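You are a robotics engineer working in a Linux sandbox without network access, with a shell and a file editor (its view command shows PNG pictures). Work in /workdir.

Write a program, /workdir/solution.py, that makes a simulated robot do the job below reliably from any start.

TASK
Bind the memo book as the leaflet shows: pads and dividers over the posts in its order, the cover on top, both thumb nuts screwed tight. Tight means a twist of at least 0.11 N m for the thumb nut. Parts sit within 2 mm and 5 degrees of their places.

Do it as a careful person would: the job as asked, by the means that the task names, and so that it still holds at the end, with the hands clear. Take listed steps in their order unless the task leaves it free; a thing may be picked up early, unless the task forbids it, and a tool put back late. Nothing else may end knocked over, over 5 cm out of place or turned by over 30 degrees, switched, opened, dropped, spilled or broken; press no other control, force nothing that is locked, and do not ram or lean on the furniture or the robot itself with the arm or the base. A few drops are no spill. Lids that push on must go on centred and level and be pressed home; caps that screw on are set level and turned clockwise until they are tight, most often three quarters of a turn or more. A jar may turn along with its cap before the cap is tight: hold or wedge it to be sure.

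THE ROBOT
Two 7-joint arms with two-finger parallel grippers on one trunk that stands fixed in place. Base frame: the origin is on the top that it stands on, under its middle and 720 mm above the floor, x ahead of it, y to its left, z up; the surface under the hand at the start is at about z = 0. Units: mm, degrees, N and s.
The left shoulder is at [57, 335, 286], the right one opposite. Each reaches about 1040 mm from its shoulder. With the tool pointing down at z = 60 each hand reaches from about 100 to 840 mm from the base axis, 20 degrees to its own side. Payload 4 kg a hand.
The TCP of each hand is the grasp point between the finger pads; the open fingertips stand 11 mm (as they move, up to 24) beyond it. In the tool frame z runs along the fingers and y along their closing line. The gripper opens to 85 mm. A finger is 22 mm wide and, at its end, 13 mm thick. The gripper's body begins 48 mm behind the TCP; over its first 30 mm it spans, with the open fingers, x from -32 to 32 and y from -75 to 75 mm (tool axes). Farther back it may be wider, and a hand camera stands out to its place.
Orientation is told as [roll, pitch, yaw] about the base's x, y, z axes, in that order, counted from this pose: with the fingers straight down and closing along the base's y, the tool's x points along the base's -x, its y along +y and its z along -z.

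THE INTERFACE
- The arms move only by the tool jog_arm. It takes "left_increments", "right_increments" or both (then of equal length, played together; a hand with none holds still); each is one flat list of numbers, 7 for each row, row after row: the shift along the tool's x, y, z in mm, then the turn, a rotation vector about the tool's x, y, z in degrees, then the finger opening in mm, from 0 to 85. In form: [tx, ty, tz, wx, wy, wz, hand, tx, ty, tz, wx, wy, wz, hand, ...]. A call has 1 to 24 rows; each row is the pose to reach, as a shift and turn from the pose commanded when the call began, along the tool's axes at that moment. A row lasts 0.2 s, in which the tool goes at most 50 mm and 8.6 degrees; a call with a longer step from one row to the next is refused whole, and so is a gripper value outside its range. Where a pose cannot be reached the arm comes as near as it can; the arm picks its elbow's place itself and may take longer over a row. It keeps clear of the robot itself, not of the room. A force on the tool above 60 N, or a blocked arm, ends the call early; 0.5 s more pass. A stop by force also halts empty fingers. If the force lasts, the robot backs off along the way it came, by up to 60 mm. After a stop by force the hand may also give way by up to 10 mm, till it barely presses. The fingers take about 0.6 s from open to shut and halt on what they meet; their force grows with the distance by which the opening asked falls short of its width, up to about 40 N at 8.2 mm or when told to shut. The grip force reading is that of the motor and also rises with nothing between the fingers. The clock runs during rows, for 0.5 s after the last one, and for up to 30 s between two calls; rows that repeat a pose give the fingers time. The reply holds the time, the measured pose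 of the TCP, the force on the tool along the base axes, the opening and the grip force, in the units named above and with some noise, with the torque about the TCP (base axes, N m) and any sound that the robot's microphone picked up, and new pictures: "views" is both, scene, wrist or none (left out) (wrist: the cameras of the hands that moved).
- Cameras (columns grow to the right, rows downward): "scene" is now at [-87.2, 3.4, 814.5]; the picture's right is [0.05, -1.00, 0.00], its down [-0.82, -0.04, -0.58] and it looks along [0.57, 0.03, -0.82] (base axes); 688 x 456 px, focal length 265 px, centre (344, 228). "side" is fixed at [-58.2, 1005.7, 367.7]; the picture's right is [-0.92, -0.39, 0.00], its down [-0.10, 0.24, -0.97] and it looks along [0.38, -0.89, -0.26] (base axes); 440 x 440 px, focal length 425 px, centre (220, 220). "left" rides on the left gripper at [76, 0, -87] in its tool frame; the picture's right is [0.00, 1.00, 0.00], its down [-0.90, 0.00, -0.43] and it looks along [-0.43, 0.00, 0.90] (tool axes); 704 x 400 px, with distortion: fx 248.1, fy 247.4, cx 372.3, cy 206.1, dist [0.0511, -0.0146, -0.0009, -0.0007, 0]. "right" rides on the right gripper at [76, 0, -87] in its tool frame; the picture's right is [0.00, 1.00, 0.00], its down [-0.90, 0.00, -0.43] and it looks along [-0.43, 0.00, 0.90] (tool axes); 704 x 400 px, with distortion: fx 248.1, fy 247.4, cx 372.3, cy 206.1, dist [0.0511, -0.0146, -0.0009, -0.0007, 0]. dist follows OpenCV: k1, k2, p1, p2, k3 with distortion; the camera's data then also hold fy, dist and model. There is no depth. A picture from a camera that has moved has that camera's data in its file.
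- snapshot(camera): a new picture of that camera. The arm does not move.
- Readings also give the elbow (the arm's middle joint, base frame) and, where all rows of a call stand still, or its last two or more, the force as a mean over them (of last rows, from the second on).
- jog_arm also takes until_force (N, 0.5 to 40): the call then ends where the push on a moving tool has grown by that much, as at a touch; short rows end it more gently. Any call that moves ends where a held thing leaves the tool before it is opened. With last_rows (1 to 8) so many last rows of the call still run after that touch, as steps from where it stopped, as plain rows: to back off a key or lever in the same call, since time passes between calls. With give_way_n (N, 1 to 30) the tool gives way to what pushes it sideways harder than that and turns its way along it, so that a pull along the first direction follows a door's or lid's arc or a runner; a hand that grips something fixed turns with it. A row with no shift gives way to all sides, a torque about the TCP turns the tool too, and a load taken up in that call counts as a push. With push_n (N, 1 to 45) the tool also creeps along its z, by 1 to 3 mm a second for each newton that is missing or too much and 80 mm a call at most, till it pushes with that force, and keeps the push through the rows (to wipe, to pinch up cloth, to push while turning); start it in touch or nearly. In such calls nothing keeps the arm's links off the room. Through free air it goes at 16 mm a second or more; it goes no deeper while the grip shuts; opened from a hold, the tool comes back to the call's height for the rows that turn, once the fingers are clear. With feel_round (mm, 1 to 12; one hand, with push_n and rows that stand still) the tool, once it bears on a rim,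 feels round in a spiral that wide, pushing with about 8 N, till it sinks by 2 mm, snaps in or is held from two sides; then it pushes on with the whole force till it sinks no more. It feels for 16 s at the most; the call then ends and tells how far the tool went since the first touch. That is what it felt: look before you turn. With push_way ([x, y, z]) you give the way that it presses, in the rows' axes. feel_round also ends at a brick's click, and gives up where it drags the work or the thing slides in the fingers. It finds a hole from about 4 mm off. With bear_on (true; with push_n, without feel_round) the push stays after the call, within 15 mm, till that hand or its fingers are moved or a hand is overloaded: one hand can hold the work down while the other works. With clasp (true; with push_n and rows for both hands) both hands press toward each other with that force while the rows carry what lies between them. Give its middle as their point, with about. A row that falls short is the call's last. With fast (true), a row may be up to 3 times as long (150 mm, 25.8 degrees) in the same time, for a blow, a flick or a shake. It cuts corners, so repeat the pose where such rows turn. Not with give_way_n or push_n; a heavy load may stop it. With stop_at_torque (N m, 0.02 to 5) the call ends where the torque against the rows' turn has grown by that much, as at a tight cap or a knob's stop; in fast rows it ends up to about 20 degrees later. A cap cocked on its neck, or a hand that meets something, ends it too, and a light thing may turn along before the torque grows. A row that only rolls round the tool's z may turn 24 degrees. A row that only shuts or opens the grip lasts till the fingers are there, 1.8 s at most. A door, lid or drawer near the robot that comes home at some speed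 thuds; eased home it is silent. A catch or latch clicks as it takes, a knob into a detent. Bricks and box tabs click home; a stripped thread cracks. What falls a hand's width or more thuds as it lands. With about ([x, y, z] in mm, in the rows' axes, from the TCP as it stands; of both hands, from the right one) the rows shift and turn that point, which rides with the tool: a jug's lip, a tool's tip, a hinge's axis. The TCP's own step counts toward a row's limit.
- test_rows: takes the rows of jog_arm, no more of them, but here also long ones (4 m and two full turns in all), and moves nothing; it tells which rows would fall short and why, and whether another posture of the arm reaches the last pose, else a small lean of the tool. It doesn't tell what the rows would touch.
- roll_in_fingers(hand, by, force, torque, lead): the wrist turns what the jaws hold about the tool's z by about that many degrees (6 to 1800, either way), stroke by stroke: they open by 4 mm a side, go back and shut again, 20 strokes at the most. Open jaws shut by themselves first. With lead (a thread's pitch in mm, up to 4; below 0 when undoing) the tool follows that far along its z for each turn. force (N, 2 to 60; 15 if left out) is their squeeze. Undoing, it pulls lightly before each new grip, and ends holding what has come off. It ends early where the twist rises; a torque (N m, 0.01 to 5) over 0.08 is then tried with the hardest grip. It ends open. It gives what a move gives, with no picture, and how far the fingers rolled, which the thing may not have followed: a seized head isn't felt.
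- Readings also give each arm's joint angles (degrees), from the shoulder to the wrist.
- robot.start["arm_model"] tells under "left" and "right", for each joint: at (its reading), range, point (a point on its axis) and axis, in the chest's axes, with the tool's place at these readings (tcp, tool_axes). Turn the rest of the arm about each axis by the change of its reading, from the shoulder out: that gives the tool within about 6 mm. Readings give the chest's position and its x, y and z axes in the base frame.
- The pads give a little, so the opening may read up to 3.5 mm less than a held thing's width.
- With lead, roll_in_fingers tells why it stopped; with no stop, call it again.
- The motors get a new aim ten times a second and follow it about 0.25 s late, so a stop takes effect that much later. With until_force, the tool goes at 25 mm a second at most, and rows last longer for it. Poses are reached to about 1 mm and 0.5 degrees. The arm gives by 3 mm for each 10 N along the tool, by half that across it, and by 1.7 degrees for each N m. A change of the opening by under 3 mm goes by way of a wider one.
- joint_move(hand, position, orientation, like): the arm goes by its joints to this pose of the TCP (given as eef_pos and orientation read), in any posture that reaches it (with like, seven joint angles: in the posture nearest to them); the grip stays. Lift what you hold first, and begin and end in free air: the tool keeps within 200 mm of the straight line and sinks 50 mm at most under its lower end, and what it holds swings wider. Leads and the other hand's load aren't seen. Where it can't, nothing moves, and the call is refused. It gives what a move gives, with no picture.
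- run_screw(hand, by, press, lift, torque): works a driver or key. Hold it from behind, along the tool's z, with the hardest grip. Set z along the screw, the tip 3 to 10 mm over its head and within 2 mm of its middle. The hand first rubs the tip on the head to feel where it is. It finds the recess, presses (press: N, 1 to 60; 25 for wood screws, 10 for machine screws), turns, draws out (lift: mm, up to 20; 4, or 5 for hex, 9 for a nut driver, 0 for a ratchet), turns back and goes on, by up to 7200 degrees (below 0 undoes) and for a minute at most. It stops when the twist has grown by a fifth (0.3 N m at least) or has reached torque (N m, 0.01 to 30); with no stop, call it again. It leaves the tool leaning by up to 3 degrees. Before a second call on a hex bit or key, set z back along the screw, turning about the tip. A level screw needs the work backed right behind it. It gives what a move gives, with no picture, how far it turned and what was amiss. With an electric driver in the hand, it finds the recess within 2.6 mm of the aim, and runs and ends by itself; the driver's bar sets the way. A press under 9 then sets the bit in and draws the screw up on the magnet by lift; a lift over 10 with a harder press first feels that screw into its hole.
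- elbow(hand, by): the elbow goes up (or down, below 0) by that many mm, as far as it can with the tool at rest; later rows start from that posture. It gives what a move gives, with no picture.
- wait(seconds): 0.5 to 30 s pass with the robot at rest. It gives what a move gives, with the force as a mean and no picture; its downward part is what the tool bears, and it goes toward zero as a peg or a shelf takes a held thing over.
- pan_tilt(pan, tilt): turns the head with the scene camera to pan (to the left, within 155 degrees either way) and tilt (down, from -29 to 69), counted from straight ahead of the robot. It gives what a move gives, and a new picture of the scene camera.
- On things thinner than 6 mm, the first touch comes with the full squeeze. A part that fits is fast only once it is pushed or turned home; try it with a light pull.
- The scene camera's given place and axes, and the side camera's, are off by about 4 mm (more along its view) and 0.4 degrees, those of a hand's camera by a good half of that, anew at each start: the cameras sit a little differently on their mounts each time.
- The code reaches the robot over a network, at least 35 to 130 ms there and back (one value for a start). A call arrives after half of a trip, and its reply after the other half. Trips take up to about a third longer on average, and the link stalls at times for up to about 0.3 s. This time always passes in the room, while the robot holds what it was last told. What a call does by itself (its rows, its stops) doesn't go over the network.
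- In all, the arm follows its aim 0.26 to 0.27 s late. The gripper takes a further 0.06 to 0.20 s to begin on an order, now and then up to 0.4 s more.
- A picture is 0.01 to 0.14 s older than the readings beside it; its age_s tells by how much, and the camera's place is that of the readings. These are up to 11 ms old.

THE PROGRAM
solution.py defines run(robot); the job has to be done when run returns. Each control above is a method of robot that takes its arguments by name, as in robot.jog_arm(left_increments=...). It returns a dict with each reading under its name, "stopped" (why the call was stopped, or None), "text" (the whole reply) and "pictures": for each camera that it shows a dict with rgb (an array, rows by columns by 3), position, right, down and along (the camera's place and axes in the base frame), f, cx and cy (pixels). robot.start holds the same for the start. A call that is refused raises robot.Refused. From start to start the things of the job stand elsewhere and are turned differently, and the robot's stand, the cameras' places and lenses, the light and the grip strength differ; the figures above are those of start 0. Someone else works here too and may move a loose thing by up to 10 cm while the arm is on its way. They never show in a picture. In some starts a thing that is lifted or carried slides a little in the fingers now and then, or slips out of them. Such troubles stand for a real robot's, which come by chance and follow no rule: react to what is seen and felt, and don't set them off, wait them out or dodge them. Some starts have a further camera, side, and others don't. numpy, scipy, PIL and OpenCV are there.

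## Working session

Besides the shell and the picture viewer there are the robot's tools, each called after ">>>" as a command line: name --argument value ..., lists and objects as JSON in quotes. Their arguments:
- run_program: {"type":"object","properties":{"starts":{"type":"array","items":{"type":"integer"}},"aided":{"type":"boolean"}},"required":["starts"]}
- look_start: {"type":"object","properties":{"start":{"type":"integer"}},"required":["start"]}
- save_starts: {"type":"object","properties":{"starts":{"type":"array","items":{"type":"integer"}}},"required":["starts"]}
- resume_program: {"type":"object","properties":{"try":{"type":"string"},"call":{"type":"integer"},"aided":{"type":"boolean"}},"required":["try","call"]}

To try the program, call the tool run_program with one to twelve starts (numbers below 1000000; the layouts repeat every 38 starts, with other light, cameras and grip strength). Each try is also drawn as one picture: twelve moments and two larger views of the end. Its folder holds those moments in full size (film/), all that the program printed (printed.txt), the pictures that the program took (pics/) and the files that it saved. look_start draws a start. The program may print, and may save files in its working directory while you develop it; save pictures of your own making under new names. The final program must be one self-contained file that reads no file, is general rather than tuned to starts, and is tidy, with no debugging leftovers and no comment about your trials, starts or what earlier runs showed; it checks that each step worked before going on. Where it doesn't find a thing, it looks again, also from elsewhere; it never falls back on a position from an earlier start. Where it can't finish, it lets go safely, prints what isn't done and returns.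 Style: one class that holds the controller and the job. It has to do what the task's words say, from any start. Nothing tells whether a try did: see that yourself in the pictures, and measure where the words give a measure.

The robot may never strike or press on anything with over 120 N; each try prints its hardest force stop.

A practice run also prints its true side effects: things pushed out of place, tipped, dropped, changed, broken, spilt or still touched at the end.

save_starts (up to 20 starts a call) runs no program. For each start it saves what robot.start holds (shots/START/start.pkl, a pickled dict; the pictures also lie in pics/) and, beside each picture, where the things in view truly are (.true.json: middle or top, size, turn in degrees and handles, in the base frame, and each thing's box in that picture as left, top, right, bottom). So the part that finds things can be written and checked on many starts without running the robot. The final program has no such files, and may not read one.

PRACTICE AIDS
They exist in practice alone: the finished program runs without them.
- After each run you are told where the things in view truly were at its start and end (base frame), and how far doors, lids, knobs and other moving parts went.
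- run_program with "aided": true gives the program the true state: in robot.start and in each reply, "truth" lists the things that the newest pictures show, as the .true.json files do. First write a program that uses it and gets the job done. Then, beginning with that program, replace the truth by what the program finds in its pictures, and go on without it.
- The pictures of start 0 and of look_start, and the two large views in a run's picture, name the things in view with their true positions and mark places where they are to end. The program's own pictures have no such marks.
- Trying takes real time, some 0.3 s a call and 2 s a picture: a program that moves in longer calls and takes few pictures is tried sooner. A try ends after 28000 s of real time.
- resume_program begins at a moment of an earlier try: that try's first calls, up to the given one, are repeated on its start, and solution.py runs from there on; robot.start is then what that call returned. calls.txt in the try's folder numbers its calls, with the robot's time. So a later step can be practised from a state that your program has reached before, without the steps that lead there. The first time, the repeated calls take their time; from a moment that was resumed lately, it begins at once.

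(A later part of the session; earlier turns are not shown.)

```bash
cd /workdir; ls dev dev/parts; cat dev/parts/a_head.py dev/parts/b_geom.py dev/parts/c_cam.py
```

```text
dev:
__pycache__
ba1.py
ba2.py
ba3.py
collect.py
common.py
data
data.py
kin.py
lib.py
mont.py
ortho.py
parts
t1.py
t10.py
t2.py
t3.py
t4.py
t5.py
t6.py
t7.py
t8.py
t9.py
x1.py
x2.py
x3.py
x4.py
xbase.py

dev/parts:
a_head.py
b_geom.py
c_cam.py
d_fit.py
e_find.py
m_motion.py
"""Binds the memo book: threads the pages over the posts in the leaflet's order and screws both nuts tight.

Units are mm, degrees and N. A pose is a 4 x 4 matrix in the base frame. A sheet's frame lies in its middle, with x
along its length, y toward its holes and z out of its face; the book's frame is that of the back cover's face.
"""
import itertools
from types import SimpleNamespace

import cv2
import numpy as np
from scipy import ndimage
from scipy.optimize import least_squares, linear_sum_assignment
from scipy.spatial.transform import Rotation

HANDS = ("left", "right")
SIDE = {"left": 1, "right": -1}
UP = np.array([0.0, 0.0, 1.0])
TOOL_DOWN = np.diag([-1.0, 1.0, -1.0])

PADS = ("pink", "yellow", "green", "blue")
DIVIDERS = ("orange", "teal", "purple")
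SHEET_SIZE = {**dict.fromkeys(PADS, (118.0, 56.0, 8.0)), **dict.fromkeys(DIVIDERS, (118.0, 56.0, 2.0)),
              "cover": (120.0, 58.0, 3.0)}
TAB_PLACE = {"orange": 18.0, "teal": 0.0, "purple": -18.0}
HOLES = np.array([[-40.0, 18.0], [40.0, 18.0]])
HOLE_RADIUS = 3.5
BOOK_FACE, POST_TOP, POST_RADIUS, TIP_RADIUS = 8.0, 57.0, 2.5, 1.5
REST_SIZE, NUT_BOARD_SIZE = (330.0, 120.0, 6.0), (110.0, 40.0, 8.0)
NUT_RADIUS, NUT_HEIGHT = 10.3, 15.0


# Against the table's grey: hue, its spread, weakest and strongest tint, darkest and lightest brightness.
COLOURS = {"pink": (-33, 18, 0.06, 0.33, 0.05, 9), "yellow": (22, 7, 0.08, 0.65, 0.15, 9),
           "green": (62, 30, 0.06, 0.27, 0.0, 9), "blue": (180, 18, 0.06, 0.28, -0.3, 9),
           "orange": (13, 8, 0.15, 1.4, -0.1, 9), "teal": (147, 12, 0.2, 1.4, -9, 9),
           "purple": (-105, 18, 0.14, 0.6, -0.5, 9), "crimson": (-42, 11, 0.3, 1.6, -9, 9),
           "cover": (-38, 14, 0.15, 1.6, -9, 9), "wood": (-3, 5, 0.15, 0.75, -9, 0.2), "brass": (17, 5, 0.45, 1.4, -9, 0.4)}
SHEET_HUES = {"pink": (-31, 20), "yellow": (21, 10), "green": (66, 30), "blue": (180, 24), "orange": (7, 10),
              "teal": (147, 15), "purple": (-105, 25), "cover": (-38, 25)}

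# ---------------------------------------------------------------------------------------------------------- poses

def turn(vector):
    """Rotation matrix of a rotation vector in degrees."""
    return cv2.Rodrigues(np.radians(np.asarray(vector, float)))[0]


def turn_vector(rotation):
    return Rotation.from_matrix(rotation).as_rotvec(degrees=True)


def frame(position=(0, 0, 0), rotation=np.eye(3)):
    pose = np.eye(4)
    pose[:3, :3], pose[:3, 3] = rotation, position
    return pose


def inverse(pose):
    return frame(-pose[:3, :3].T @ pose[:3, 3], pose[:3, :3].T)


def apply(pose, points):
    return np.asarray(points, float) @ pose[:3, :3].T + pose[:3, 3]


def shifted(pose, shift):
    return frame(pose[:3, 3] + shift, pose[:3, :3])


def step_pose(step):
    """Pose of a shift followed by a rotation vector."""
    return frame(step[:3], turn(step[3:6]))


def pose_gap(a, b):
    """Distance and angle between two poses."""
    return np.linalg.norm(a[:3, 3] - b[:3, 3]), np.linalg.norm(turn_vector(a[:3, :3].T @ b[:3, :3]))


def unit(vector):
    return vector / np.maximum(np.linalg.norm(vector, axis=-1, keepdims=True), 1e-9)


def wrap(angle):
    return (angle + 180) % 360 - 180


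def heading(vector):
    return np.degrees(np.arctan2(vector[1], vector[0]))


def tilt_of(axis):
    return np.degrees(np.arccos(np.clip(abs(axis[2]), 0, 1)))


def tool_pose(position, yaw, pitch=0.0):
    """A tool that points down; a positive pitch raises its camera's side."""
    return frame(position, turn(UP * yaw) @ TOOL_DOWN @ turn([0, pitch, 0]))


def yaw_and_lean(pose):
    """Splits a tool's orientation into its yaw and the rotation vector that leans it from the vertical."""
    axis = np.cross(-UP, pose[:3, 2])
    lean = unit(axis) * np.degrees(np.arctan2(np.linalg.norm(axis), -pose[2, 2]))
    return heading((turn(-lean) @ pose[:3, :3] @ TOOL_DOWN)[:, 0]), lean


def line(start, end, step=45.0, turn_step=8.0):
    """Poses along the straight way from one pose to another, without the first."""
    distance, angle = pose_gap(start, end)
    count = max(1, int(np.ceil(max(distance / step, angle / turn_step))))
    change = turn_vector(start[:3, :3].T @ end[:3, :3])
    return [frame(start[:3, 3] + (end[:3, 3] - start[:3, 3]) * u, start[:3, :3] @ turn(change * u))
            for u in np.arange(1, count + 1) / count]


def grid(*axes):
    return np.array(list(itertools.product(*axes)), float)


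def box(pose, size):
    return pose, np.asarray(size, float) / 2


def box_distance(points, solid):
    """Signed distance of points from a box."""
    pose, half = solid
    beyond = np.abs((points - pose[:3, 3]) @ pose[:3, :3]) - half
    return np.linalg.norm(np.maximum(beyond, 0), axis=-1) + np.minimum(beyond.max(-1), 0)


# -------------------------------------------------------------------------------------------------- arm and hand

def arm_state(model, joints):
    """Tool pose, joint places and joint axes in the base frame."""
    pose, places, axes = model.chest, [], []
    for point, axis, angle in zip(model.points, model.axes, joints - model.at):
        places.append(pose[:3, :3] @ point + pose[:3, 3])
        axes.append(pose[:3, :3] @ axis)
        rotation = turn(axis * angle)
        pose = pose @ frame(point - rotation @ point, rotation)
    return pose @ model.tool, np.array(places), np.array(axes)


def follow(model, joints, target, rounds=2):
    """Joint angles after the smallest joint motion toward a pose, as the arm's controller makes it."""
    for _ in range(rounds):
        pose, places, axes = arm_state(model, joints)
        jacobian = np.vstack([np.cross(axes, pose[:3, 3] - places).T / 1000, axes.T])
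        error = np.r_[(target[:3, 3] - pose[:3, 3]) / 1000, cv2.Rodrigues(target[:3, :3] @ pose[:3, :3].T)[0][:, 0]]
        change = np.degrees(jacobian.T @ np.linalg.solve(jacobian @ jacobian.T + 1e-5 * np.eye(6), error))
        joints = joints + change * min(1.0, 25 / max(np.abs(change).max(), 1e-9))
    return joints


def upright_posture(model, target):
    """Joint angles that reach a pose with the elbow up, or None where the wrist is out of reach."""
    wrist = apply(target, [0, 0, -model.hand_length]) - model.shoulder
    reach = np.linalg.norm(wrist)
    upper, fore = model.upper_arm, model.forearm
    if not 245 < reach < upper + fore - 8:
        return None
    bend = np.degrees(np.arccos((reach ** 2 - upper ** 2 - fore ** 2) / (2 * upper * fore)))
    rise = np.degrees(np.arcsin(wrist[2] / reach) + np.arccos((upper ** 2 + reach ** 2 - fore ** 2) / (2 * upper * reach)))
    signs = np.sign(model.axes[[0, 6], 2]) * -1
    joints = np.array([-heading(wrist) * signs[0], 90 - rise, 0, bend, 0, 90 + rise - bend,
                       wrap(180 - yaw_and_lean(target)[0] + heading(wrist)) * signs[1]])
    joints = follow(model, joints, target, 8)
    joints[6] = wrap(joints[6])
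    return joints if pose_gap(arm_state(model, joints)[0], target)[0] < 2 else None


def joint_room(model, joints):
    """Degrees left to the nearest joint limit."""
    return min((joints - model.limits[:, 0]).min(), (model.limits[:, 1] - joints).min())


def fingertip(opening):
    """How far the fingertips stand beyond the TCP."""
    return float(np.interp(opening, [0, 21, 40, 56, 62, 66.5, 70, 78, 85],
                           [24.5, 24.1, 22.4, 19.7, 18.4, 17.3, 16.2, 13.7, 11.0]))


def hand_spheres(opening):
    """Spheres (x, y, z, radius in the tool frame) that cover the hand and the wrist."""
    half, tip = opening / 2, fingertip(opening)
    pair = [(0, half + 5, tip - 11, 12), (0, half + 12, tip - 36, 16), (0, half + 18, tip - 60, 18), (0, 40, -80, 26)]
    return np.array([(x, y * sign, z, r) for x, y, z, r in pair for sign in (-1, 1)]
                    + [(0, 0, -85, 42), (0, 0, -135, 42), (0, 0, -190, 46), (0, 0, -250, 50), (0, 0, -310, 55),
                       (80, 0, -100, 32), (50, -25, -170, 28), (50, 25, -170, 28)], float)


# -------------------------------------------------------------------------------------------------------- cameras

def camera_pose(view):
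    return view.tool @ view.mount


def project(view, points, camera=None):
    """Pixels of points in the base frame; those outside of the lens's field come out far outside the picture."""
    camera = camera_pose(view) if camera is None else camera
    local = (np.asarray(points, float) - camera[:3, 3]) @ camera[:3, :3]
    depth = np.maximum(local[..., 2], 1e-3)
    x, y = local[..., 0] / depth, local[..., 1] / depth
    k1, k2, p1, p2, k3 = view.dist
    r2 = np.minimum(x * x + y * y, 3.4)
    radial = 1 + r2 * (k1 + r2 * (k2 + r2 * k3))
    u = view.lens[0, 0] * (x * radial + 2 * p1 * x * y + p2 * (r2 + 2 * x * x)) + view.lens[0, 2]
    v = view.lens[1, 1] * (y * radial + 2 * p2 * x * y + p1 * (r2 + 2 * y * y)) + view.lens[1, 2]
    return np.clip(np.stack([u, v], -1), -2000, 2000)


def on_level(view, pixels, z):
    """Where the rays of pixels meet the level plane at height z."""
    pixels = np.asarray(pixels, float)
    flat = cv2.undistortPoints(pixels.reshape(-1, 1, 2), view.lens, view.dist)[:, 0]
    camera = camera_pose(view)
    rays = np.c_[flat, np.ones(len(flat))] @ camera[:3, :3].T
    points = camera[:3, 3] + rays * ((z - camera[2, 3]) / np.minimum(rays[:, 2:], -1e-3))
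    return points.reshape(pixels.shape[:-1] + (3,))


def sample(image, pixels, smooth=True):
    """Values of an image at pixels, zero outside of it."""
    shape = pixels.shape[:-1]
    flat = pixels.reshape(-1, shape[-1], 2).astype(np.float32)
    values = cv2.remap(image, flat, None, cv2.INTER_LINEAR if smooth else cv2.INTER_NEAREST)
    return values.reshape(shape + image.shape[2:])
```

```bash
cd /workdir; cat dev/parts/d_fit.py
```

```text
def hand_mask(view):
    """Pixels that the camera's own hand does not hide."""
    free = np.full(view.rgb.shape[:2], 255, np.uint8)
    if view.opening is not None:
        half, tip = view.opening / 2, fingertip(view.opening)
        for sign in (-1, 1):
            finger = grid((-11.5, 11.5), (half, half + 10), (tip + 0.5, tip - 40))
            links = grid((-20, 20), (half - 2, half + 24), (tip - 40, tip - 46))
            knuckle = grid((-22, 22), (25, 75), (-48,))
            for part in (finger, np.vstack([finger[1::2], links]), np.vstack([links, knuckle])):
                corners = project(view, apply(view.tool, part * [1, sign, 1]))
                cv2.fillConvexPoly(free, cv2.convexHull(corners.round().astype(np.int32)), 0)
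        free[-26:] = 0
    return cv2.erode(free, np.ones((5, 5), np.uint8), borderValue=0)


def tint_of(colours):
    """Colours without their brightness: red against blue, and green against both."""
    red, green, blue = np.moveaxis(np.log(np.asarray(colours, np.float32) + 8), -1, 0)
    return np.stack([0.707 * (red - blue), 0.816 * (green - (red + blue) / 2)], -1)


def prepare(view):
    """Adds what the searches need to a view: slopes, colours against the grey of the table, and the hand's mask."""
    view.image = cv2.GaussianBlur(view.rgb.astype(np.float32), (0, 0), 0.5)
    view.slopes = [cv2.Sobel(view.image, cv2.CV_32F, *order, scale=1 / 8) for order in ((1, 0), (0, 1))]
    view.free, view.likeness = hand_mask(view), {}
    tint, light = tint_of(view.image), np.log(view.image.max(-1) + 8)
    rows, columns = np.mgrid[0:light.shape[0]:6, 0:light.shape[1]:6]
    usable = view.free[::6, ::6] > 0
    near = usable & (np.abs(on_level(view, np.dstack([columns, rows]), 0)[..., 0] - 230) < 240)
    usable = near if near.sum() > 300 else usable
    tints, lights, grey = tint[::6, ::6][usable], light[::6, ::6][usable], np.zeros(2)
    for spread in (0.2, 0.1, 0.05, 0.03, 0.03):
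        weights = np.exp(-((tints - grey) ** 2).sum(1) / 2 / spread ** 2) * np.where(lights < 5.47, 1, 0.1) + 1e-12
        grey = weights @ tints / weights.sum()
    view.tint = tint - grey.astype(np.float32)
    view.light = light - np.float32(np.average(lights, weights=weights))
    return view


def ramp(value, low, high):
    return np.clip((value - low) / (high - low), 0, 1)


def colour_match(tint, light, name):
    hue, spread, weakest, strongest, darkest, lightest = COLOURS[name]
    cosine, sine = float(np.cos(np.radians(hue))), float(np.sin(np.radians(hue)))
    along, aside = tint[..., 0] * cosine + tint[..., 1] * sine, np.abs(tint[..., 1] * cosine - tint[..., 0] * sine)
    return (ramp(along, 0.6 * weakest, 1.4 * weakest) * ramp(along, 1.15 * strongest, 0.9 * strongest)
            * ramp(along * float(np.tan(np.radians(spread))) - aside, -0.03, 0.0)
            * ramp(light, darkest - 0.1, darkest + 0.1) * ramp(light, lightest + 0.1, lightest - 0.1))


def likeness(view, name):
    """How much each pixel looks like a material; 'pad' is any pad's colour, also where it is bleached to white."""
    if name not in view.likeness:
        if name == "pad":
            white = ramp(view.light, 0.1, 0.28) * ramp(np.linalg.norm(view.tint, axis=-1), 0.2, 0.1)
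            match = np.max([white] + [colour_match(view.tint, view.light, pad) for pad in PADS], axis=0)
        else:
            match = colour_match(view.tint, view.light, name)
        pattern = np.ones((9, 9) if name == "cover" else (1, 1), np.uint8)
        view.likeness[name] = cv2.morphologyEx(match.astype(np.float32), cv2.MORPH_CLOSE, pattern)
    return view.likeness[name]


# ------------------------------------------------------------------------------------------------ fitting outlines
# An outline is an array of points on edges. A row holds the place, the normals of the two faces that meet there and
# a kind: the upper or lower rim of a slab, a hole or print in its face, or an edge that shows only as a silhouette.

UPPER, LOWER, MARK, SILHOUETTE = range(4)


def edge_rows(places, first, second, kind):
    return np.hstack([*np.broadcast_arrays(places, first, second), np.full((len(places), 1), kind)])


def circle(count, phase=0.0):
    angles = (np.arange(count) + phase) * 2 * np.pi / count
    return np.c_[np.cos(angles), np.sin(angles), np.zeros(count)]


def slab_outline(size, centre=(0, 0, 0), spacing=5.0):
    half, parts = np.array(size) / 2, []
    for axis, sign in itertools.product((0, 1), (-1, 1)):
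        outward, along = np.eye(3)[axis] * sign, np.eye(3)[1 - axis]
        places = centre + outward * half + np.outer(np.linspace(-1, 1, int(size[1 - axis] / spacing)) * (half[1 - axis] - 3), along)
        parts += [edge_rows(places + UP * half, UP, outward, UPPER), edge_rows(places - UP * half, -UP, outward, LOWER)]
    return np.vstack(parts)


def turned_outline(profile, centre=(0, 0, 0), spacing=4.0):
    """The silhouette of an upright round thing, from the radii and heights of its side, lowest first."""
    radii, heights = np.array(profile, float).T
    slopes = [np.arctan2(r0 - r1, z1 - z0) for r0, r1, z0, z1 in zip(radii, radii[1:], heights, heights[1:])]
    faces, parts = [-np.pi / 2, *slopes, np.pi / 2], []

    def normals(slope, phase=0.0):
        return circle(24, phase) * np.cos(slope) + UP * np.sin(slope)

    for index, (radius, z) in enumerate(profile):
        parts.append(edge_rows(centre + circle(24) * radius + UP * z, normals(faces[index]), normals(faces[index + 1]), SILHOUETTE))
        for level in np.arange(z + 1, heights[index + 1] - 0.9, spacing) if index < len(slopes) else []:
            places = centre + circle(24) * np.interp(level, heights, radii) + UP * level
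            parts.append(edge_rows(places, normals(slopes[index], -0.5), normals(slopes[index], 0.5), SILHOUETTE))
    return np.vstack(parts)


def sheet_outline(name):
    """A sheet's rim and holes, with a divider's tab or the cover's label."""
    length, _, height = SHEET_SIZE[name]
    parts = [slab_outline(SHEET_SIZE[name])]
    if name in DIVIDERS:
        tab = slab_outline((13, 18, height), (length / 2 + 6.5, TAB_PLACE[name], 0), 3.5)
        parts = [parts[0][(parts[0][:, 6] < 0.5) | (np.abs(parts[0][:, 1] - TAB_PLACE[name]) > 10)], tab[tab[:, 6] > -0.5]]
    if name == "cover":
        label = slab_outline((57, 24, height), (0, -8.5, 0))[:, :9]
        parts.append(edge_rows(*np.hsplit(label[label[:, 5] > 0], 3), MARK))
    holes = [edge_rows(np.r_[hole, height / 2] + circle(10) * HOLE_RADIUS, UP, -circle(10), MARK) for hole in HOLES]
    return np.vstack(parts + holes)


def post_outline(lowest):
    """Both posts in the book's frame, as far as they stand above a height."""
    top = POST_TOP - BOOK_FACE
    profile = [(POST_RADIUS, min(lowest + 3, top - 7)), (POST_RADIUS, top - 6), (TIP_RADIUS, top)]
    return np.vstack([turned_outline(profile, np.r_[hole, 0], 3.0)[24:] for hole in HOLES])


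SHEET_OUTLINES = {name: sheet_outline(name) for name in SHEET_SIZE}
NUT_OUTLINE = turned_outline([(NUT_RADIUS, -7.5), (NUT_RADIUS, 5.3), (8.7, 7.5)], spacing=2.5)
BACK_COVER = slab_outline((120, 58, 0))
HALF_TURN = frame(rotation=turn(UP * 180))


def is_hidden(view, points, solids):
    """Whether boxes stand between the camera and points."""
    hidden = np.zeros(points.shape[:-1], bool)
    for pose, half in solids:
        eye, ends = (apply(inverse(pose), p) for p in (camera_pose(view)[:3, 3], points))
        reach = 1 / np.where(ends == eye, 1e-9, ends - eye)
        first, second = (-half - [1, 1, 0] - eye) * reach, (half + [1, 1, 0] - eye) * reach
        enter, leave = np.minimum(first, second).max(-1), np.maximum(first, second).min(-1)
        hidden |= (enter < leave) & (enter < 0.998) & (leave > 0)
    return hidden


def find_edges(view, outline, pose, reach, material=None, cover=()):
    """Looks across the visible edges of an outline for steps in the picture."""
    to_eye = apply(inverse(pose), camera_pose(view)[:3, 3]) - outline[:, :3]
    first, second = ((to_eye * outline[:, part]).sum(1) > 0 for part in (slice(3, 6), slice(6, 9)))
    edges = outline[np.where(outline[:, 9] == SILHOUETTE, first != second, first | second)]
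    points, kind, tangent = edges[:, :3], edges[:, 9], unit(np.cross(edges[:, 3:6], edges[:, 6:9]))
    outward = edges[:, 6:9] + edges[:, 3:6] * (kind == SILHOUETTE)[:, None]
    pixels, beside, beyond = project(view, apply(pose, [points, points + tangent, points + outward]))
    along = unit(beside - pixels)
    across = along[:, ::-1] * [1, -1]
    across *= np.sign(((beyond - pixels) * across).sum(1))[:, None]
    offsets = np.arange(-reach, reach + 0.1, 0.5 if reach < 7 else 1.0)
    track = pixels[:, None] + offsets[:, None] * across[:, None]
    slopes = np.stack([sample(slope, track) for slope in view.slopes], -1)
    step, slant = (np.linalg.norm((slopes * way[:, None, None]).sum(-1), axis=-1) for way in (across, along))
    peak = step >= ndimage.maximum_filter1d(step, 3, axis=1, mode="constant", cval=1e9)
    strength = np.maximum(step - slant - 1.0, 0)
    weights = peak * strength / (strength + 7) * (sample(view.free, track, False) > 0)
    if material:
        inside, outside = (sample(likeness(view, material), track + shift * across[:, None]) for shift in (-2.5, 2.5))
        fitting = 0.1 + 0.9 * inside * (1 - 0.65 * outside)
        weights *= np.choose(kind.astype(int)[:, None], [fitting, *np.maximum(fitting, [0.35 * (1 - outside), 1 + 0 * inside, 0.5 * (1 - outside)])])
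    weights[(kind == MARK)[:, None] & (np.abs(offsets) > 4)] = 0
    seen = (sample(view.free, pixels[:, None], False)[:, 0] > 0) & ~is_hidden(view, apply(pose, points), cover)
    return SimpleNamespace(view=view, points=points[seen], pixels=pixels[seen], across=across[seen], offsets=offsets,
                           weights=weights[seen], kind=kind[seen], in_view=seen.mean() if len(seen) else 0.0)


def settle(found, jacobian, leeway, gone):
    """The step that lays an outline on the steps found beside it, trusting near ones more and more."""
    weights, offsets = np.vstack([edges.weights for edges in found]), found[0].offsets
    step, stiffness = np.zeros(len(leeway)), 1 / np.maximum(leeway, 1e-3) ** 2
    for spread in np.geomspace(offsets[-1] / 2, offsets[-1] / 5, 6):
        shares = weights * np.exp(-((offsets - (jacobian @ step)[:, None]) / spread) ** 2 / 2)
        total = shares.sum(1) + 1e-9
        trusted = jacobian.T * (total / (total + 0.15)) / spread ** 2
        step = np.linalg.solve(trusted @ jacobian + np.diag(stiffness), trusted @ (shares @ offsets / total) - stiffness * gone)
    return step


NUDGES = np.array([step_pose(step) for step in np.eye(6) * 0.05])


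def slopes_of(edges, poses, cameras=None):
    """How far the edges move across themselves per unit of each nudge of the thing or of the camera."""
    moved = [project(edges.view, apply(pose, edges.points), camera) for pose, camera in zip(poses, cameras or [None] * 6)]
    return ((np.array(moved) - edges.pixels) * edges.across).sum(-1).T / 0.05


def step_between(start, pose):
    gone = inverse(start) @ pose
    return np.r_[gone[:3, 3], turn_vector(gone[:3, :3])]


def fit_outline(views, outline, pose, leeway, reaches, material=None, cover=()):
    """Moves a pose till the outline lies on edges in all views; leeway is the expected error of its six values."""
    start = pose
    for reach in reaches:
        found = [find_edges(view, outline, pose, reach, material, cover) for view in views]
        jacobian = np.vstack([slopes_of(edges, pose @ NUDGES) for edges in found])
        pose = pose @ step_pose(settle(found, jacobian, np.array(leeway, float), step_between(start, pose)))
    return pose


def fit_mount(views, outline, pose, reaches, material, cover):
    """Like fit_outline for a level thing at a known height, but also finds how the camera truly sits on its hand."""
    start, stated = pose, views[0].mount
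    leeway = np.array([9, 9, 0, 0, 0, 3, 2, 2, 4, 0.2, 0.2, 0.2])
    for reach in reaches:
        found = [find_edges(view, outline, pose, reach, material, cover) for view in views]
        jacobian = np.vstack([np.hstack([slopes_of(edges, pose @ NUDGES),
                                         slopes_of(edges, [pose] * 6, list(camera_pose(edges.view) @ NUDGES))]) for edges in found])
        step = settle(found, jacobian, leeway, np.r_[step_between(start, pose), step_between(stated, views[0].mount)])
        pose, mount = pose @ step_pose(step[:6]), views[0].mount @ step_pose(step[6:])
        for view in views:
            view.mount = mount
    return pose, mount


def support(views, outline, pose, material=None, cover=()):
    """The shares of an outline's rim and of its marks that lie on edges, and how many times it is in view."""
    found = [find_edges(view, outline, pose, 2.5, material, cover) for view in views]
    hit = np.concatenate([np.minimum((edges.weights * np.exp(-(edges.offsets / 1.3) ** 4)).max(1, initial=0) / 0.25, 1)
                          for edges in found])
    marks = np.concatenate([edges.kind for edges in found]) == MARK
    return SimpleNamespace(rim=hit[~marks].sum() / ((~marks).sum() + 5), marks=hit[marks].sum() / (marks.sum() + 2),
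                           in_view=sum(edges.in_view for edges in found))
```

```bash
cd /workdir; cat dev/parts/e_find.py
```

```text
# -------------------------------------------------------------------------------------------------- finding things

CELL = 3.0


def plan_of(views, material, centre, radius, z, cover=()):
    """A plan of where a material is seen on a level, nearer pictures counting more, and of what is seen at all."""
    steps = np.arange(-radius, radius + 1, CELL)
    points = np.dstack([*np.meshgrid(centre[0] + steps, centre[1] + steps), np.full((len(steps),) * 2, z)])
    total, weight = np.zeros(points.shape[:2]), np.zeros(points.shape[:2])
    for view in views:
        pixels = project(view, points)
        seen = (sample(view.free, pixels, False) > 0) & ~is_hidden(view, points, cover)
        share = seen * (300 / np.linalg.norm(points - camera_pose(view)[:3, 3], axis=-1)) ** 4
        total, weight = total + share * sample(likeness(view, material), pixels), weight + share
    return SimpleNamespace(points=points, value=(total / (weight + 1e-3)).astype(np.float32), seen=weight > 2e-3)


def rectangles_on(plan, size, yaws, count, least, spacing=30.0):
    """The best places for a rectangle that is filled with a plan's material and stands out from what is round it."""
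    reach = int(np.hypot(*size[:2]) / 2 / CELL) + 4
    offsets = np.dstack(np.mgrid[-reach:reach + 1, -reach:reach + 1][::-1]) * CELL
    scores = []
    for yaw in yaws:
        beyond = (np.abs(offsets @ turn(UP * yaw)[:2, :2]) - np.array(size[:2]) / 2).max(-1)
        inside, border = ramp(beyond, 0, -4), ramp(beyond, 0, 3) * ramp(beyond, 12, 8)
        kernel = (inside / inside.sum() - 0.8 * border / border.sum()).astype(np.float32)
        scores.append(cv2.filter2D(plan.value, -1, kernel, borderType=cv2.BORDER_CONSTANT))
    best, which, found = np.max(scores, axis=0), np.argmax(scores, axis=0), []
    while len(found) < count and best.max() > least:
        cell = np.unravel_index(best.argmax(), best.shape)
        found.append(SimpleNamespace(pose=frame(plan.points[cell], turn(UP * yaws[which[cell]])), fill=float(best[cell])))
        best[np.linalg.norm(plan.points - plan.points[cell], axis=-1) < spacing] = 0
    return found


def views_of(views, point, most=3):
    """The nearest views that show a point."""
    showing = [view for view in views if sample(view.free, project(view, [[point]]), False)[0, 0]]
    return sorted(showing, key=lambda view: np.linalg.norm(camera_pose(view)[:3, 3] - point))[:most]


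def face_points(name, inset=4.0):
    length, width, height = SHEET_SIZE[name]
    return grid(np.linspace(-1, 1, 15) * (length / 2 - inset), np.linspace(-1, 1, 7) * (width / 2 - inset), [height / 2])


def seen_values(views, points, image_of, cover=()):
    """The values that the views show at those points that are not hidden from them."""
    values = []
    for view in views:
        pixels = project(view, points)[:, None]
        values.append(sample(image_of(view), pixels)[(sample(view.free, pixels, False)[:, 0] > 0)
                                                     & ~is_hidden(view, points, cover), 0])
    return np.concatenate(values)


def material_of(name):
    return "pad" if name in PADS else name


def contrast(views, pose, first, second, cover):
    """How much two patches of a sheet's face differ in colour, or None where one of them is hidden."""
    gaps = []
    for view in views:
        colours = [seen_values([view], apply(pose, patch), lambda seen: seen.image, cover) for patch in (first, second)]
        if min(len(colour) for colour in colours) > 2:
            gaps.append(np.linalg.norm(np.median(colours[0], axis=0) - np.median(colours[1], axis=0)))
    return np.mean(gaps) if gaps else None


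def judge_sheet(views, name, pose, cover=()):
    """A sheet at a pose, with a score up to 1 for how well its edges, colour, tab and label agree with the views."""
    material, top = material_of(name), [SHEET_SIZE[name][2] / 2]
    edges = support(views, SHEET_OUTLINES[name], pose, material, cover)
    face = seen_values(views, apply(pose, face_points(name)), lambda view: likeness(view, material), cover)
    score = (0.75 * edges.rim + 0.25 * edges.marks) * ramp(face.sum() / (len(face) + 3), 0.1, 0.6) * ramp(edges.in_view, 0.05, 0.5)
    label = contrast(views, pose, grid((-24, -12, 12, 24), (-1, -16), top), grid((-45, -35, 35, 45), (0, -10, -20), top), cover)
    if label is not None and name not in DIVIDERS:
        score *= 1 - 0.5 * (ramp(label, 45, 20) if name == "cover" else ramp(label, 60, 100))
    tab = grid((63, 66, 69), TAB_PLACE.get(name, TAB_PLACE["orange"]) + np.array([-4, 4]), top)
    step = contrast(views, pose, tab, tab - [14, 0, 0], cover)
    if step is not None and name != "cover":
        score *= 1 - (0.3 * ramp(step, 35, 70) if name in DIVIDERS else 0.25 * ramp(step, 18, 8))
    return SimpleNamespace(name=name, pose=pose, score=float(score), in_view=edges.in_view,
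                           open_share=len(face) / (len(views) * len(face_points(name))))


def fit_sheet(views, name, guesses, cover=(), leeway=(12, 12, 10, 15, 8, 12), reaches=(13, 7, 4, 2.5)):
    """The best pose of a sheet that can be reached from some guesses; its holes tell which way round it lies."""
    plain, material, fits = slab_outline(SHEET_SIZE[name]), material_of(name), []
    for guess in guesses:
        pose = fit_outline(views, plain, guess, leeway, reaches[:-1], material, cover)
        for way in (pose, pose @ HALF_TURN):
            way = fit_outline(views, SHEET_OUTLINES[name], way, leeway, reaches[-1:], material, cover)
            fits.append(judge_sheet(views, name, way, cover))
        if max(fit.score for fit in fits) > 0.87:
            break
    return max(fits, key=lambda fit: fit.score)


def leanings(pose, name):
    """Guesses at how a sheet may lie that was seen on a plan."""
    if name in DIVIDERS:
        ways = ((0, 4, 0, 0), (-14, 4, 0, 0), (14, 4, 0, 0), (0, -14, 0, 0), (0, -3, 20, 0), (0, -3, -20, 0))
    else:
        ways = ((0, -3, 0, 0), (0, 6, 0, 0), (0, 0, 25, 0), (0, 0, -25, 0), (0, -11, 0, 0), (0, 0, 0, 11), (0, 0, 0, -11))
    return [pose @ frame((x, 0, z), turn([roll, pitch, 0])) for x, z, roll, pitch in ways]


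def colour_votes(views, sheet, cover=()):
    """Evidence for each name; the walls of a pad's holes keep their hue where the light bleaches its face."""
    walls = np.vstack([np.r_[hole, 1.0] + circle(8) * radius for hole in HOLES for radius in (1.0, 2.2)])
    votes = np.zeros(len(SHEET_SIZE))
    for points, weight in ((face_points(sheet.name), 1.0), (walls, 0.5)):
        tints = seen_values(views, apply(sheet.pose, points), lambda view: view.tint, cover)
        strength = ramp(np.linalg.norm(tints, axis=1), 0.05, 0.15)
        for index, (hue, spread) in enumerate(SHEET_HUES[name] for name in SHEET_SIZE):
            votes[index] += weight * (strength * np.exp(-(wrap(heading(tints.T) - hue) / spread) ** 2)).sum() / len(points)
    return votes


def sheet_box(sheet):
    return box(sheet.pose, SHEET_SIZE[sheet.name])


def same_place(first, second):
    along = abs(first[:3, 0] @ second[:3, 0])
    return np.linalg.norm((first - second)[:2, 3]) < 22 and along > 0.93


def find_sheets(views, names, known, centre, radius, cover, skip):
    """Sightings of sheets round a place, each with its fits as the materials that it might be of and colour votes."""
    sightings = []
    for name in {material_of(name): name for name in sorted(names, key=lambda name: name in DIVIDERS)}.values():
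        material = material_of(name)
        plan = plan_of(views, material, centre, radius + 60, 15.0, cover)
        plan.value[skip(plan.points)] = 0
        guesses = [[sheet.pose] for sheet in known if material_of(sheet.name) == material]
        guesses += [leanings(guess.pose, name) for guess in rectangles_on(
            plan, SHEET_SIZE[name], np.arange(0, 180, 6), 8 if name in PADS else 3, 0.05 if name in DIVIDERS else 0.15)]
        tops = [max(seen.fits.values(), key=lambda fit: fit.score) for seen in sightings if name in DIVIDERS]
        for poses in guesses:
            place, near = poses[0][:3, 3], views_of(views, poses[0][:3, 3])
            sure = [seen.fits[material] for seen in sightings if material in seen.fits and seen.fits[material].score > 0.84]
            if not near or np.linalg.norm((place - centre)[:2]) > radius * 1.42 \
                    or any(box_distance(place * [1, 1, 0] + UP * fit.pose[2, 3], sheet_box(fit)) < 3 for fit in sure):
                continue
            above = [*cover, *(sheet_box(top) for top in tops if top.name not in DIVIDERS and top.score > 0.6
                               and not (same_place(top.pose, poses[0]) and material == "orange"))]
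            fit = fit_sheet(near, name, poses, above)
            if fit.score < 0.4 or not -8 < fit.pose[2, 3] < 45 or skip(fit.pose[:3, 3]):
                continue
            seen = next((seen for seen in sightings if any(same_place(other.pose, fit.pose) and (
                {material, kind} <= {"pad", "orange"} or {material, kind} <= {"pad", "cover"} or kind == material)
                for kind, other in seen.fits.items())), None)
            if seen is None:
                sightings.append(SimpleNamespace(fits={material: fit}, votes=colour_votes(near, fit, above)))
            elif material not in seen.fits or fit.score > seen.fits[material].score:
                seen.fits[material] = fit
    return sightings


def name_sheets(sightings, names):
    """Gives each name to the sighting that suits it best, all at once."""
    gain = np.zeros((len(sightings), len(names)))
    for (row, seen), (column, name) in itertools.product(enumerate(sightings), enumerate(names)):
        if material_of(name) in seen.fits:
            share = seen.votes[list(SHEET_SIZE).index(name)] / (seen.votes.max() + 0.15)
            gain[row, column] = seen.fits[material_of(name)].score * (0.4 + 0.6 * share)
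    sheets = {}
    for row, column in zip(*linear_sum_assignment(-gain)):
        if gain[row, column] > 0.3:
            fit = sightings[row].fits[material_of(names[column])]
            sheets[names[column]] = SimpleNamespace(**{**vars(fit), "name": names[column], "votes": sightings[row].votes})
    return sheets


def find_slabs(views, size, yaw, centre, radius, count, cover):
    """Poses of level wooden boards of a size, with how well each fits."""
    plan, outline, found = plan_of(views, "wood", centre, radius, size[2], cover), slab_outline(size, spacing=7.0), []
    plan.value[~plan.seen] = 0.35
    for guess in rectangles_on(plan, size, np.arange(-30, 31, 3) + yaw, count, 0.25, size[0] * 0.7):
        near, pose = views_of(views, guess.pose[:3, 3], 4), shifted(guess.pose, -UP * size[2] / 2)
        if near:
            fits = [fit_outline(near, outline, pose @ frame((x, 0, 0)), (15, 10, 0, 0, 0, 5), (14, 7, 4, 2.5), "wood", cover)
                    for x in np.array([0, -1, 1, -2, 2]) * size[0] / 16]
            found.append(max(((support(near, outline, fit, "wood", cover).rim, fit) for fit in fits), key=lambda fit: fit[0]))
    return found


def find_nuts(views, centre, radius, cover, skip):
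    """Thumb nuts round a place; a nut's frame lies in its middle, with z along its thread."""
    plan, nuts = plan_of(views, "brass", centre, radius, 10.0, cover), []
    plan.value[skip(plan.points)] = 0
    for guess in rectangles_on(plan, (20, 20), [0], 5, 0.12, 22):
        near, fits = views_of(views, guess.pose[:3, 3]), []
        starts = [(frame((*guess.pose[:2, 3], NUT_HEIGHT / 2)), (8, 8, 0.3, 0, 0, 0))] + [
            (frame((*guess.pose[:2, 3], NUT_RADIUS), turn(UP * yaw) @ turn([0, 90, 0])), (0.3, 8, 8, 20, 0, 0)) for yaw in range(0, 360, 45)]
        for pose, leeway in starts if near else []:
            pose = fit_outline(near, NUT_OUTLINE, pose, leeway, (10, 5, 2.5), "brass", cover)
            fits.append(SimpleNamespace(pose=pose, upright=not fits, score=support(near, NUT_OUTLINE, pose, "brass", cover).rim))
        if fits:
            nuts.append(max(fits, key=lambda fit: fit.score + 0.05 * fit.upright))
            nuts[-1].fits=[round(f.score,2) for f in fits]; nuts[-1].fill=guess.fill
    return sorted(nuts, key=lambda nut: -nut.score)


def jig_boxes(book):
    """The walls, the bed and the ears of the jig that holds the back cover."""
    parts = [((x * 63, 0, -2), (4, 68, 12)) for x in (-1, 1)] + [((x * 46.5, y * 32, -2), (37, 4, 12)) for x in (-1, 1) for y in (-1, 1)] \
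        + [((0, 0, -5.5), (130, 68, 5)), ((0, 0, -4), (172, 22, 8))]
    return [box(book @ frame(place), size) for place, size in parts]


def book_walls(book):
    return [(pose, half - [1, 1, 0]) for pose, half in jig_boxes(book)[:6]]


def find_book(views):
    """The back cover: a plain crimson slab with two posts on it."""
    best = SimpleNamespace(score=0.0)
    for view in views:
        plan = plan_of([view], "crimson", (330, 0), 720, BOOK_FACE)
        for guess in rectangles_on(plan, (116, 54), np.arange(-120, -59, 6), 3, 0.45):
            pose = fit_outline([view], BACK_COVER, guess.pose, (10, 10, 0, 0, 0, 8), (6, 4, 2.5), "crimson")
            near = views_of(views, pose[:3, 3])
            inside = seen_values(near or [view], apply(pose, face_points("cover", 8)), lambda seen: likeness(seen, "crimson"))
            beside = seen_values([view], apply(pose, grid((-110, 0, 110), (-55, 55), [0])), lambda seen: np.linalg.norm(seen.tint, axis=-1))
            score = support([view], BACK_COVER, pose, "crimson").rim * guess.fill * inside.sum() / (len(inside) + 3) \
                * (0.5 + 0.5 * (beside < 0.06).sum() / 6)
            if score > best.score:
                best = SimpleNamespace(pose=pose, score=score)
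    return best


def calibrate_on_book(views, book):
    """The book's pose and the camera's place on its hand, from views that are turned against each other."""
    book = fit_outline(views, BACK_COVER, book, (15, 15, 0, 0, 0, 8), (24, 12), "crimson")
    posts = post_outline(0)
    for outline, reaches in ((BACK_COVER, (8, 5)), (np.vstack([BACK_COVER, posts]), (4, 2.5)), (posts, (2.5, 2.5))):
        book, mount = fit_mount(views, outline, book, reaches, "crimson", book_walls(book))
    return book, mount, support(views, posts, book).rim
```

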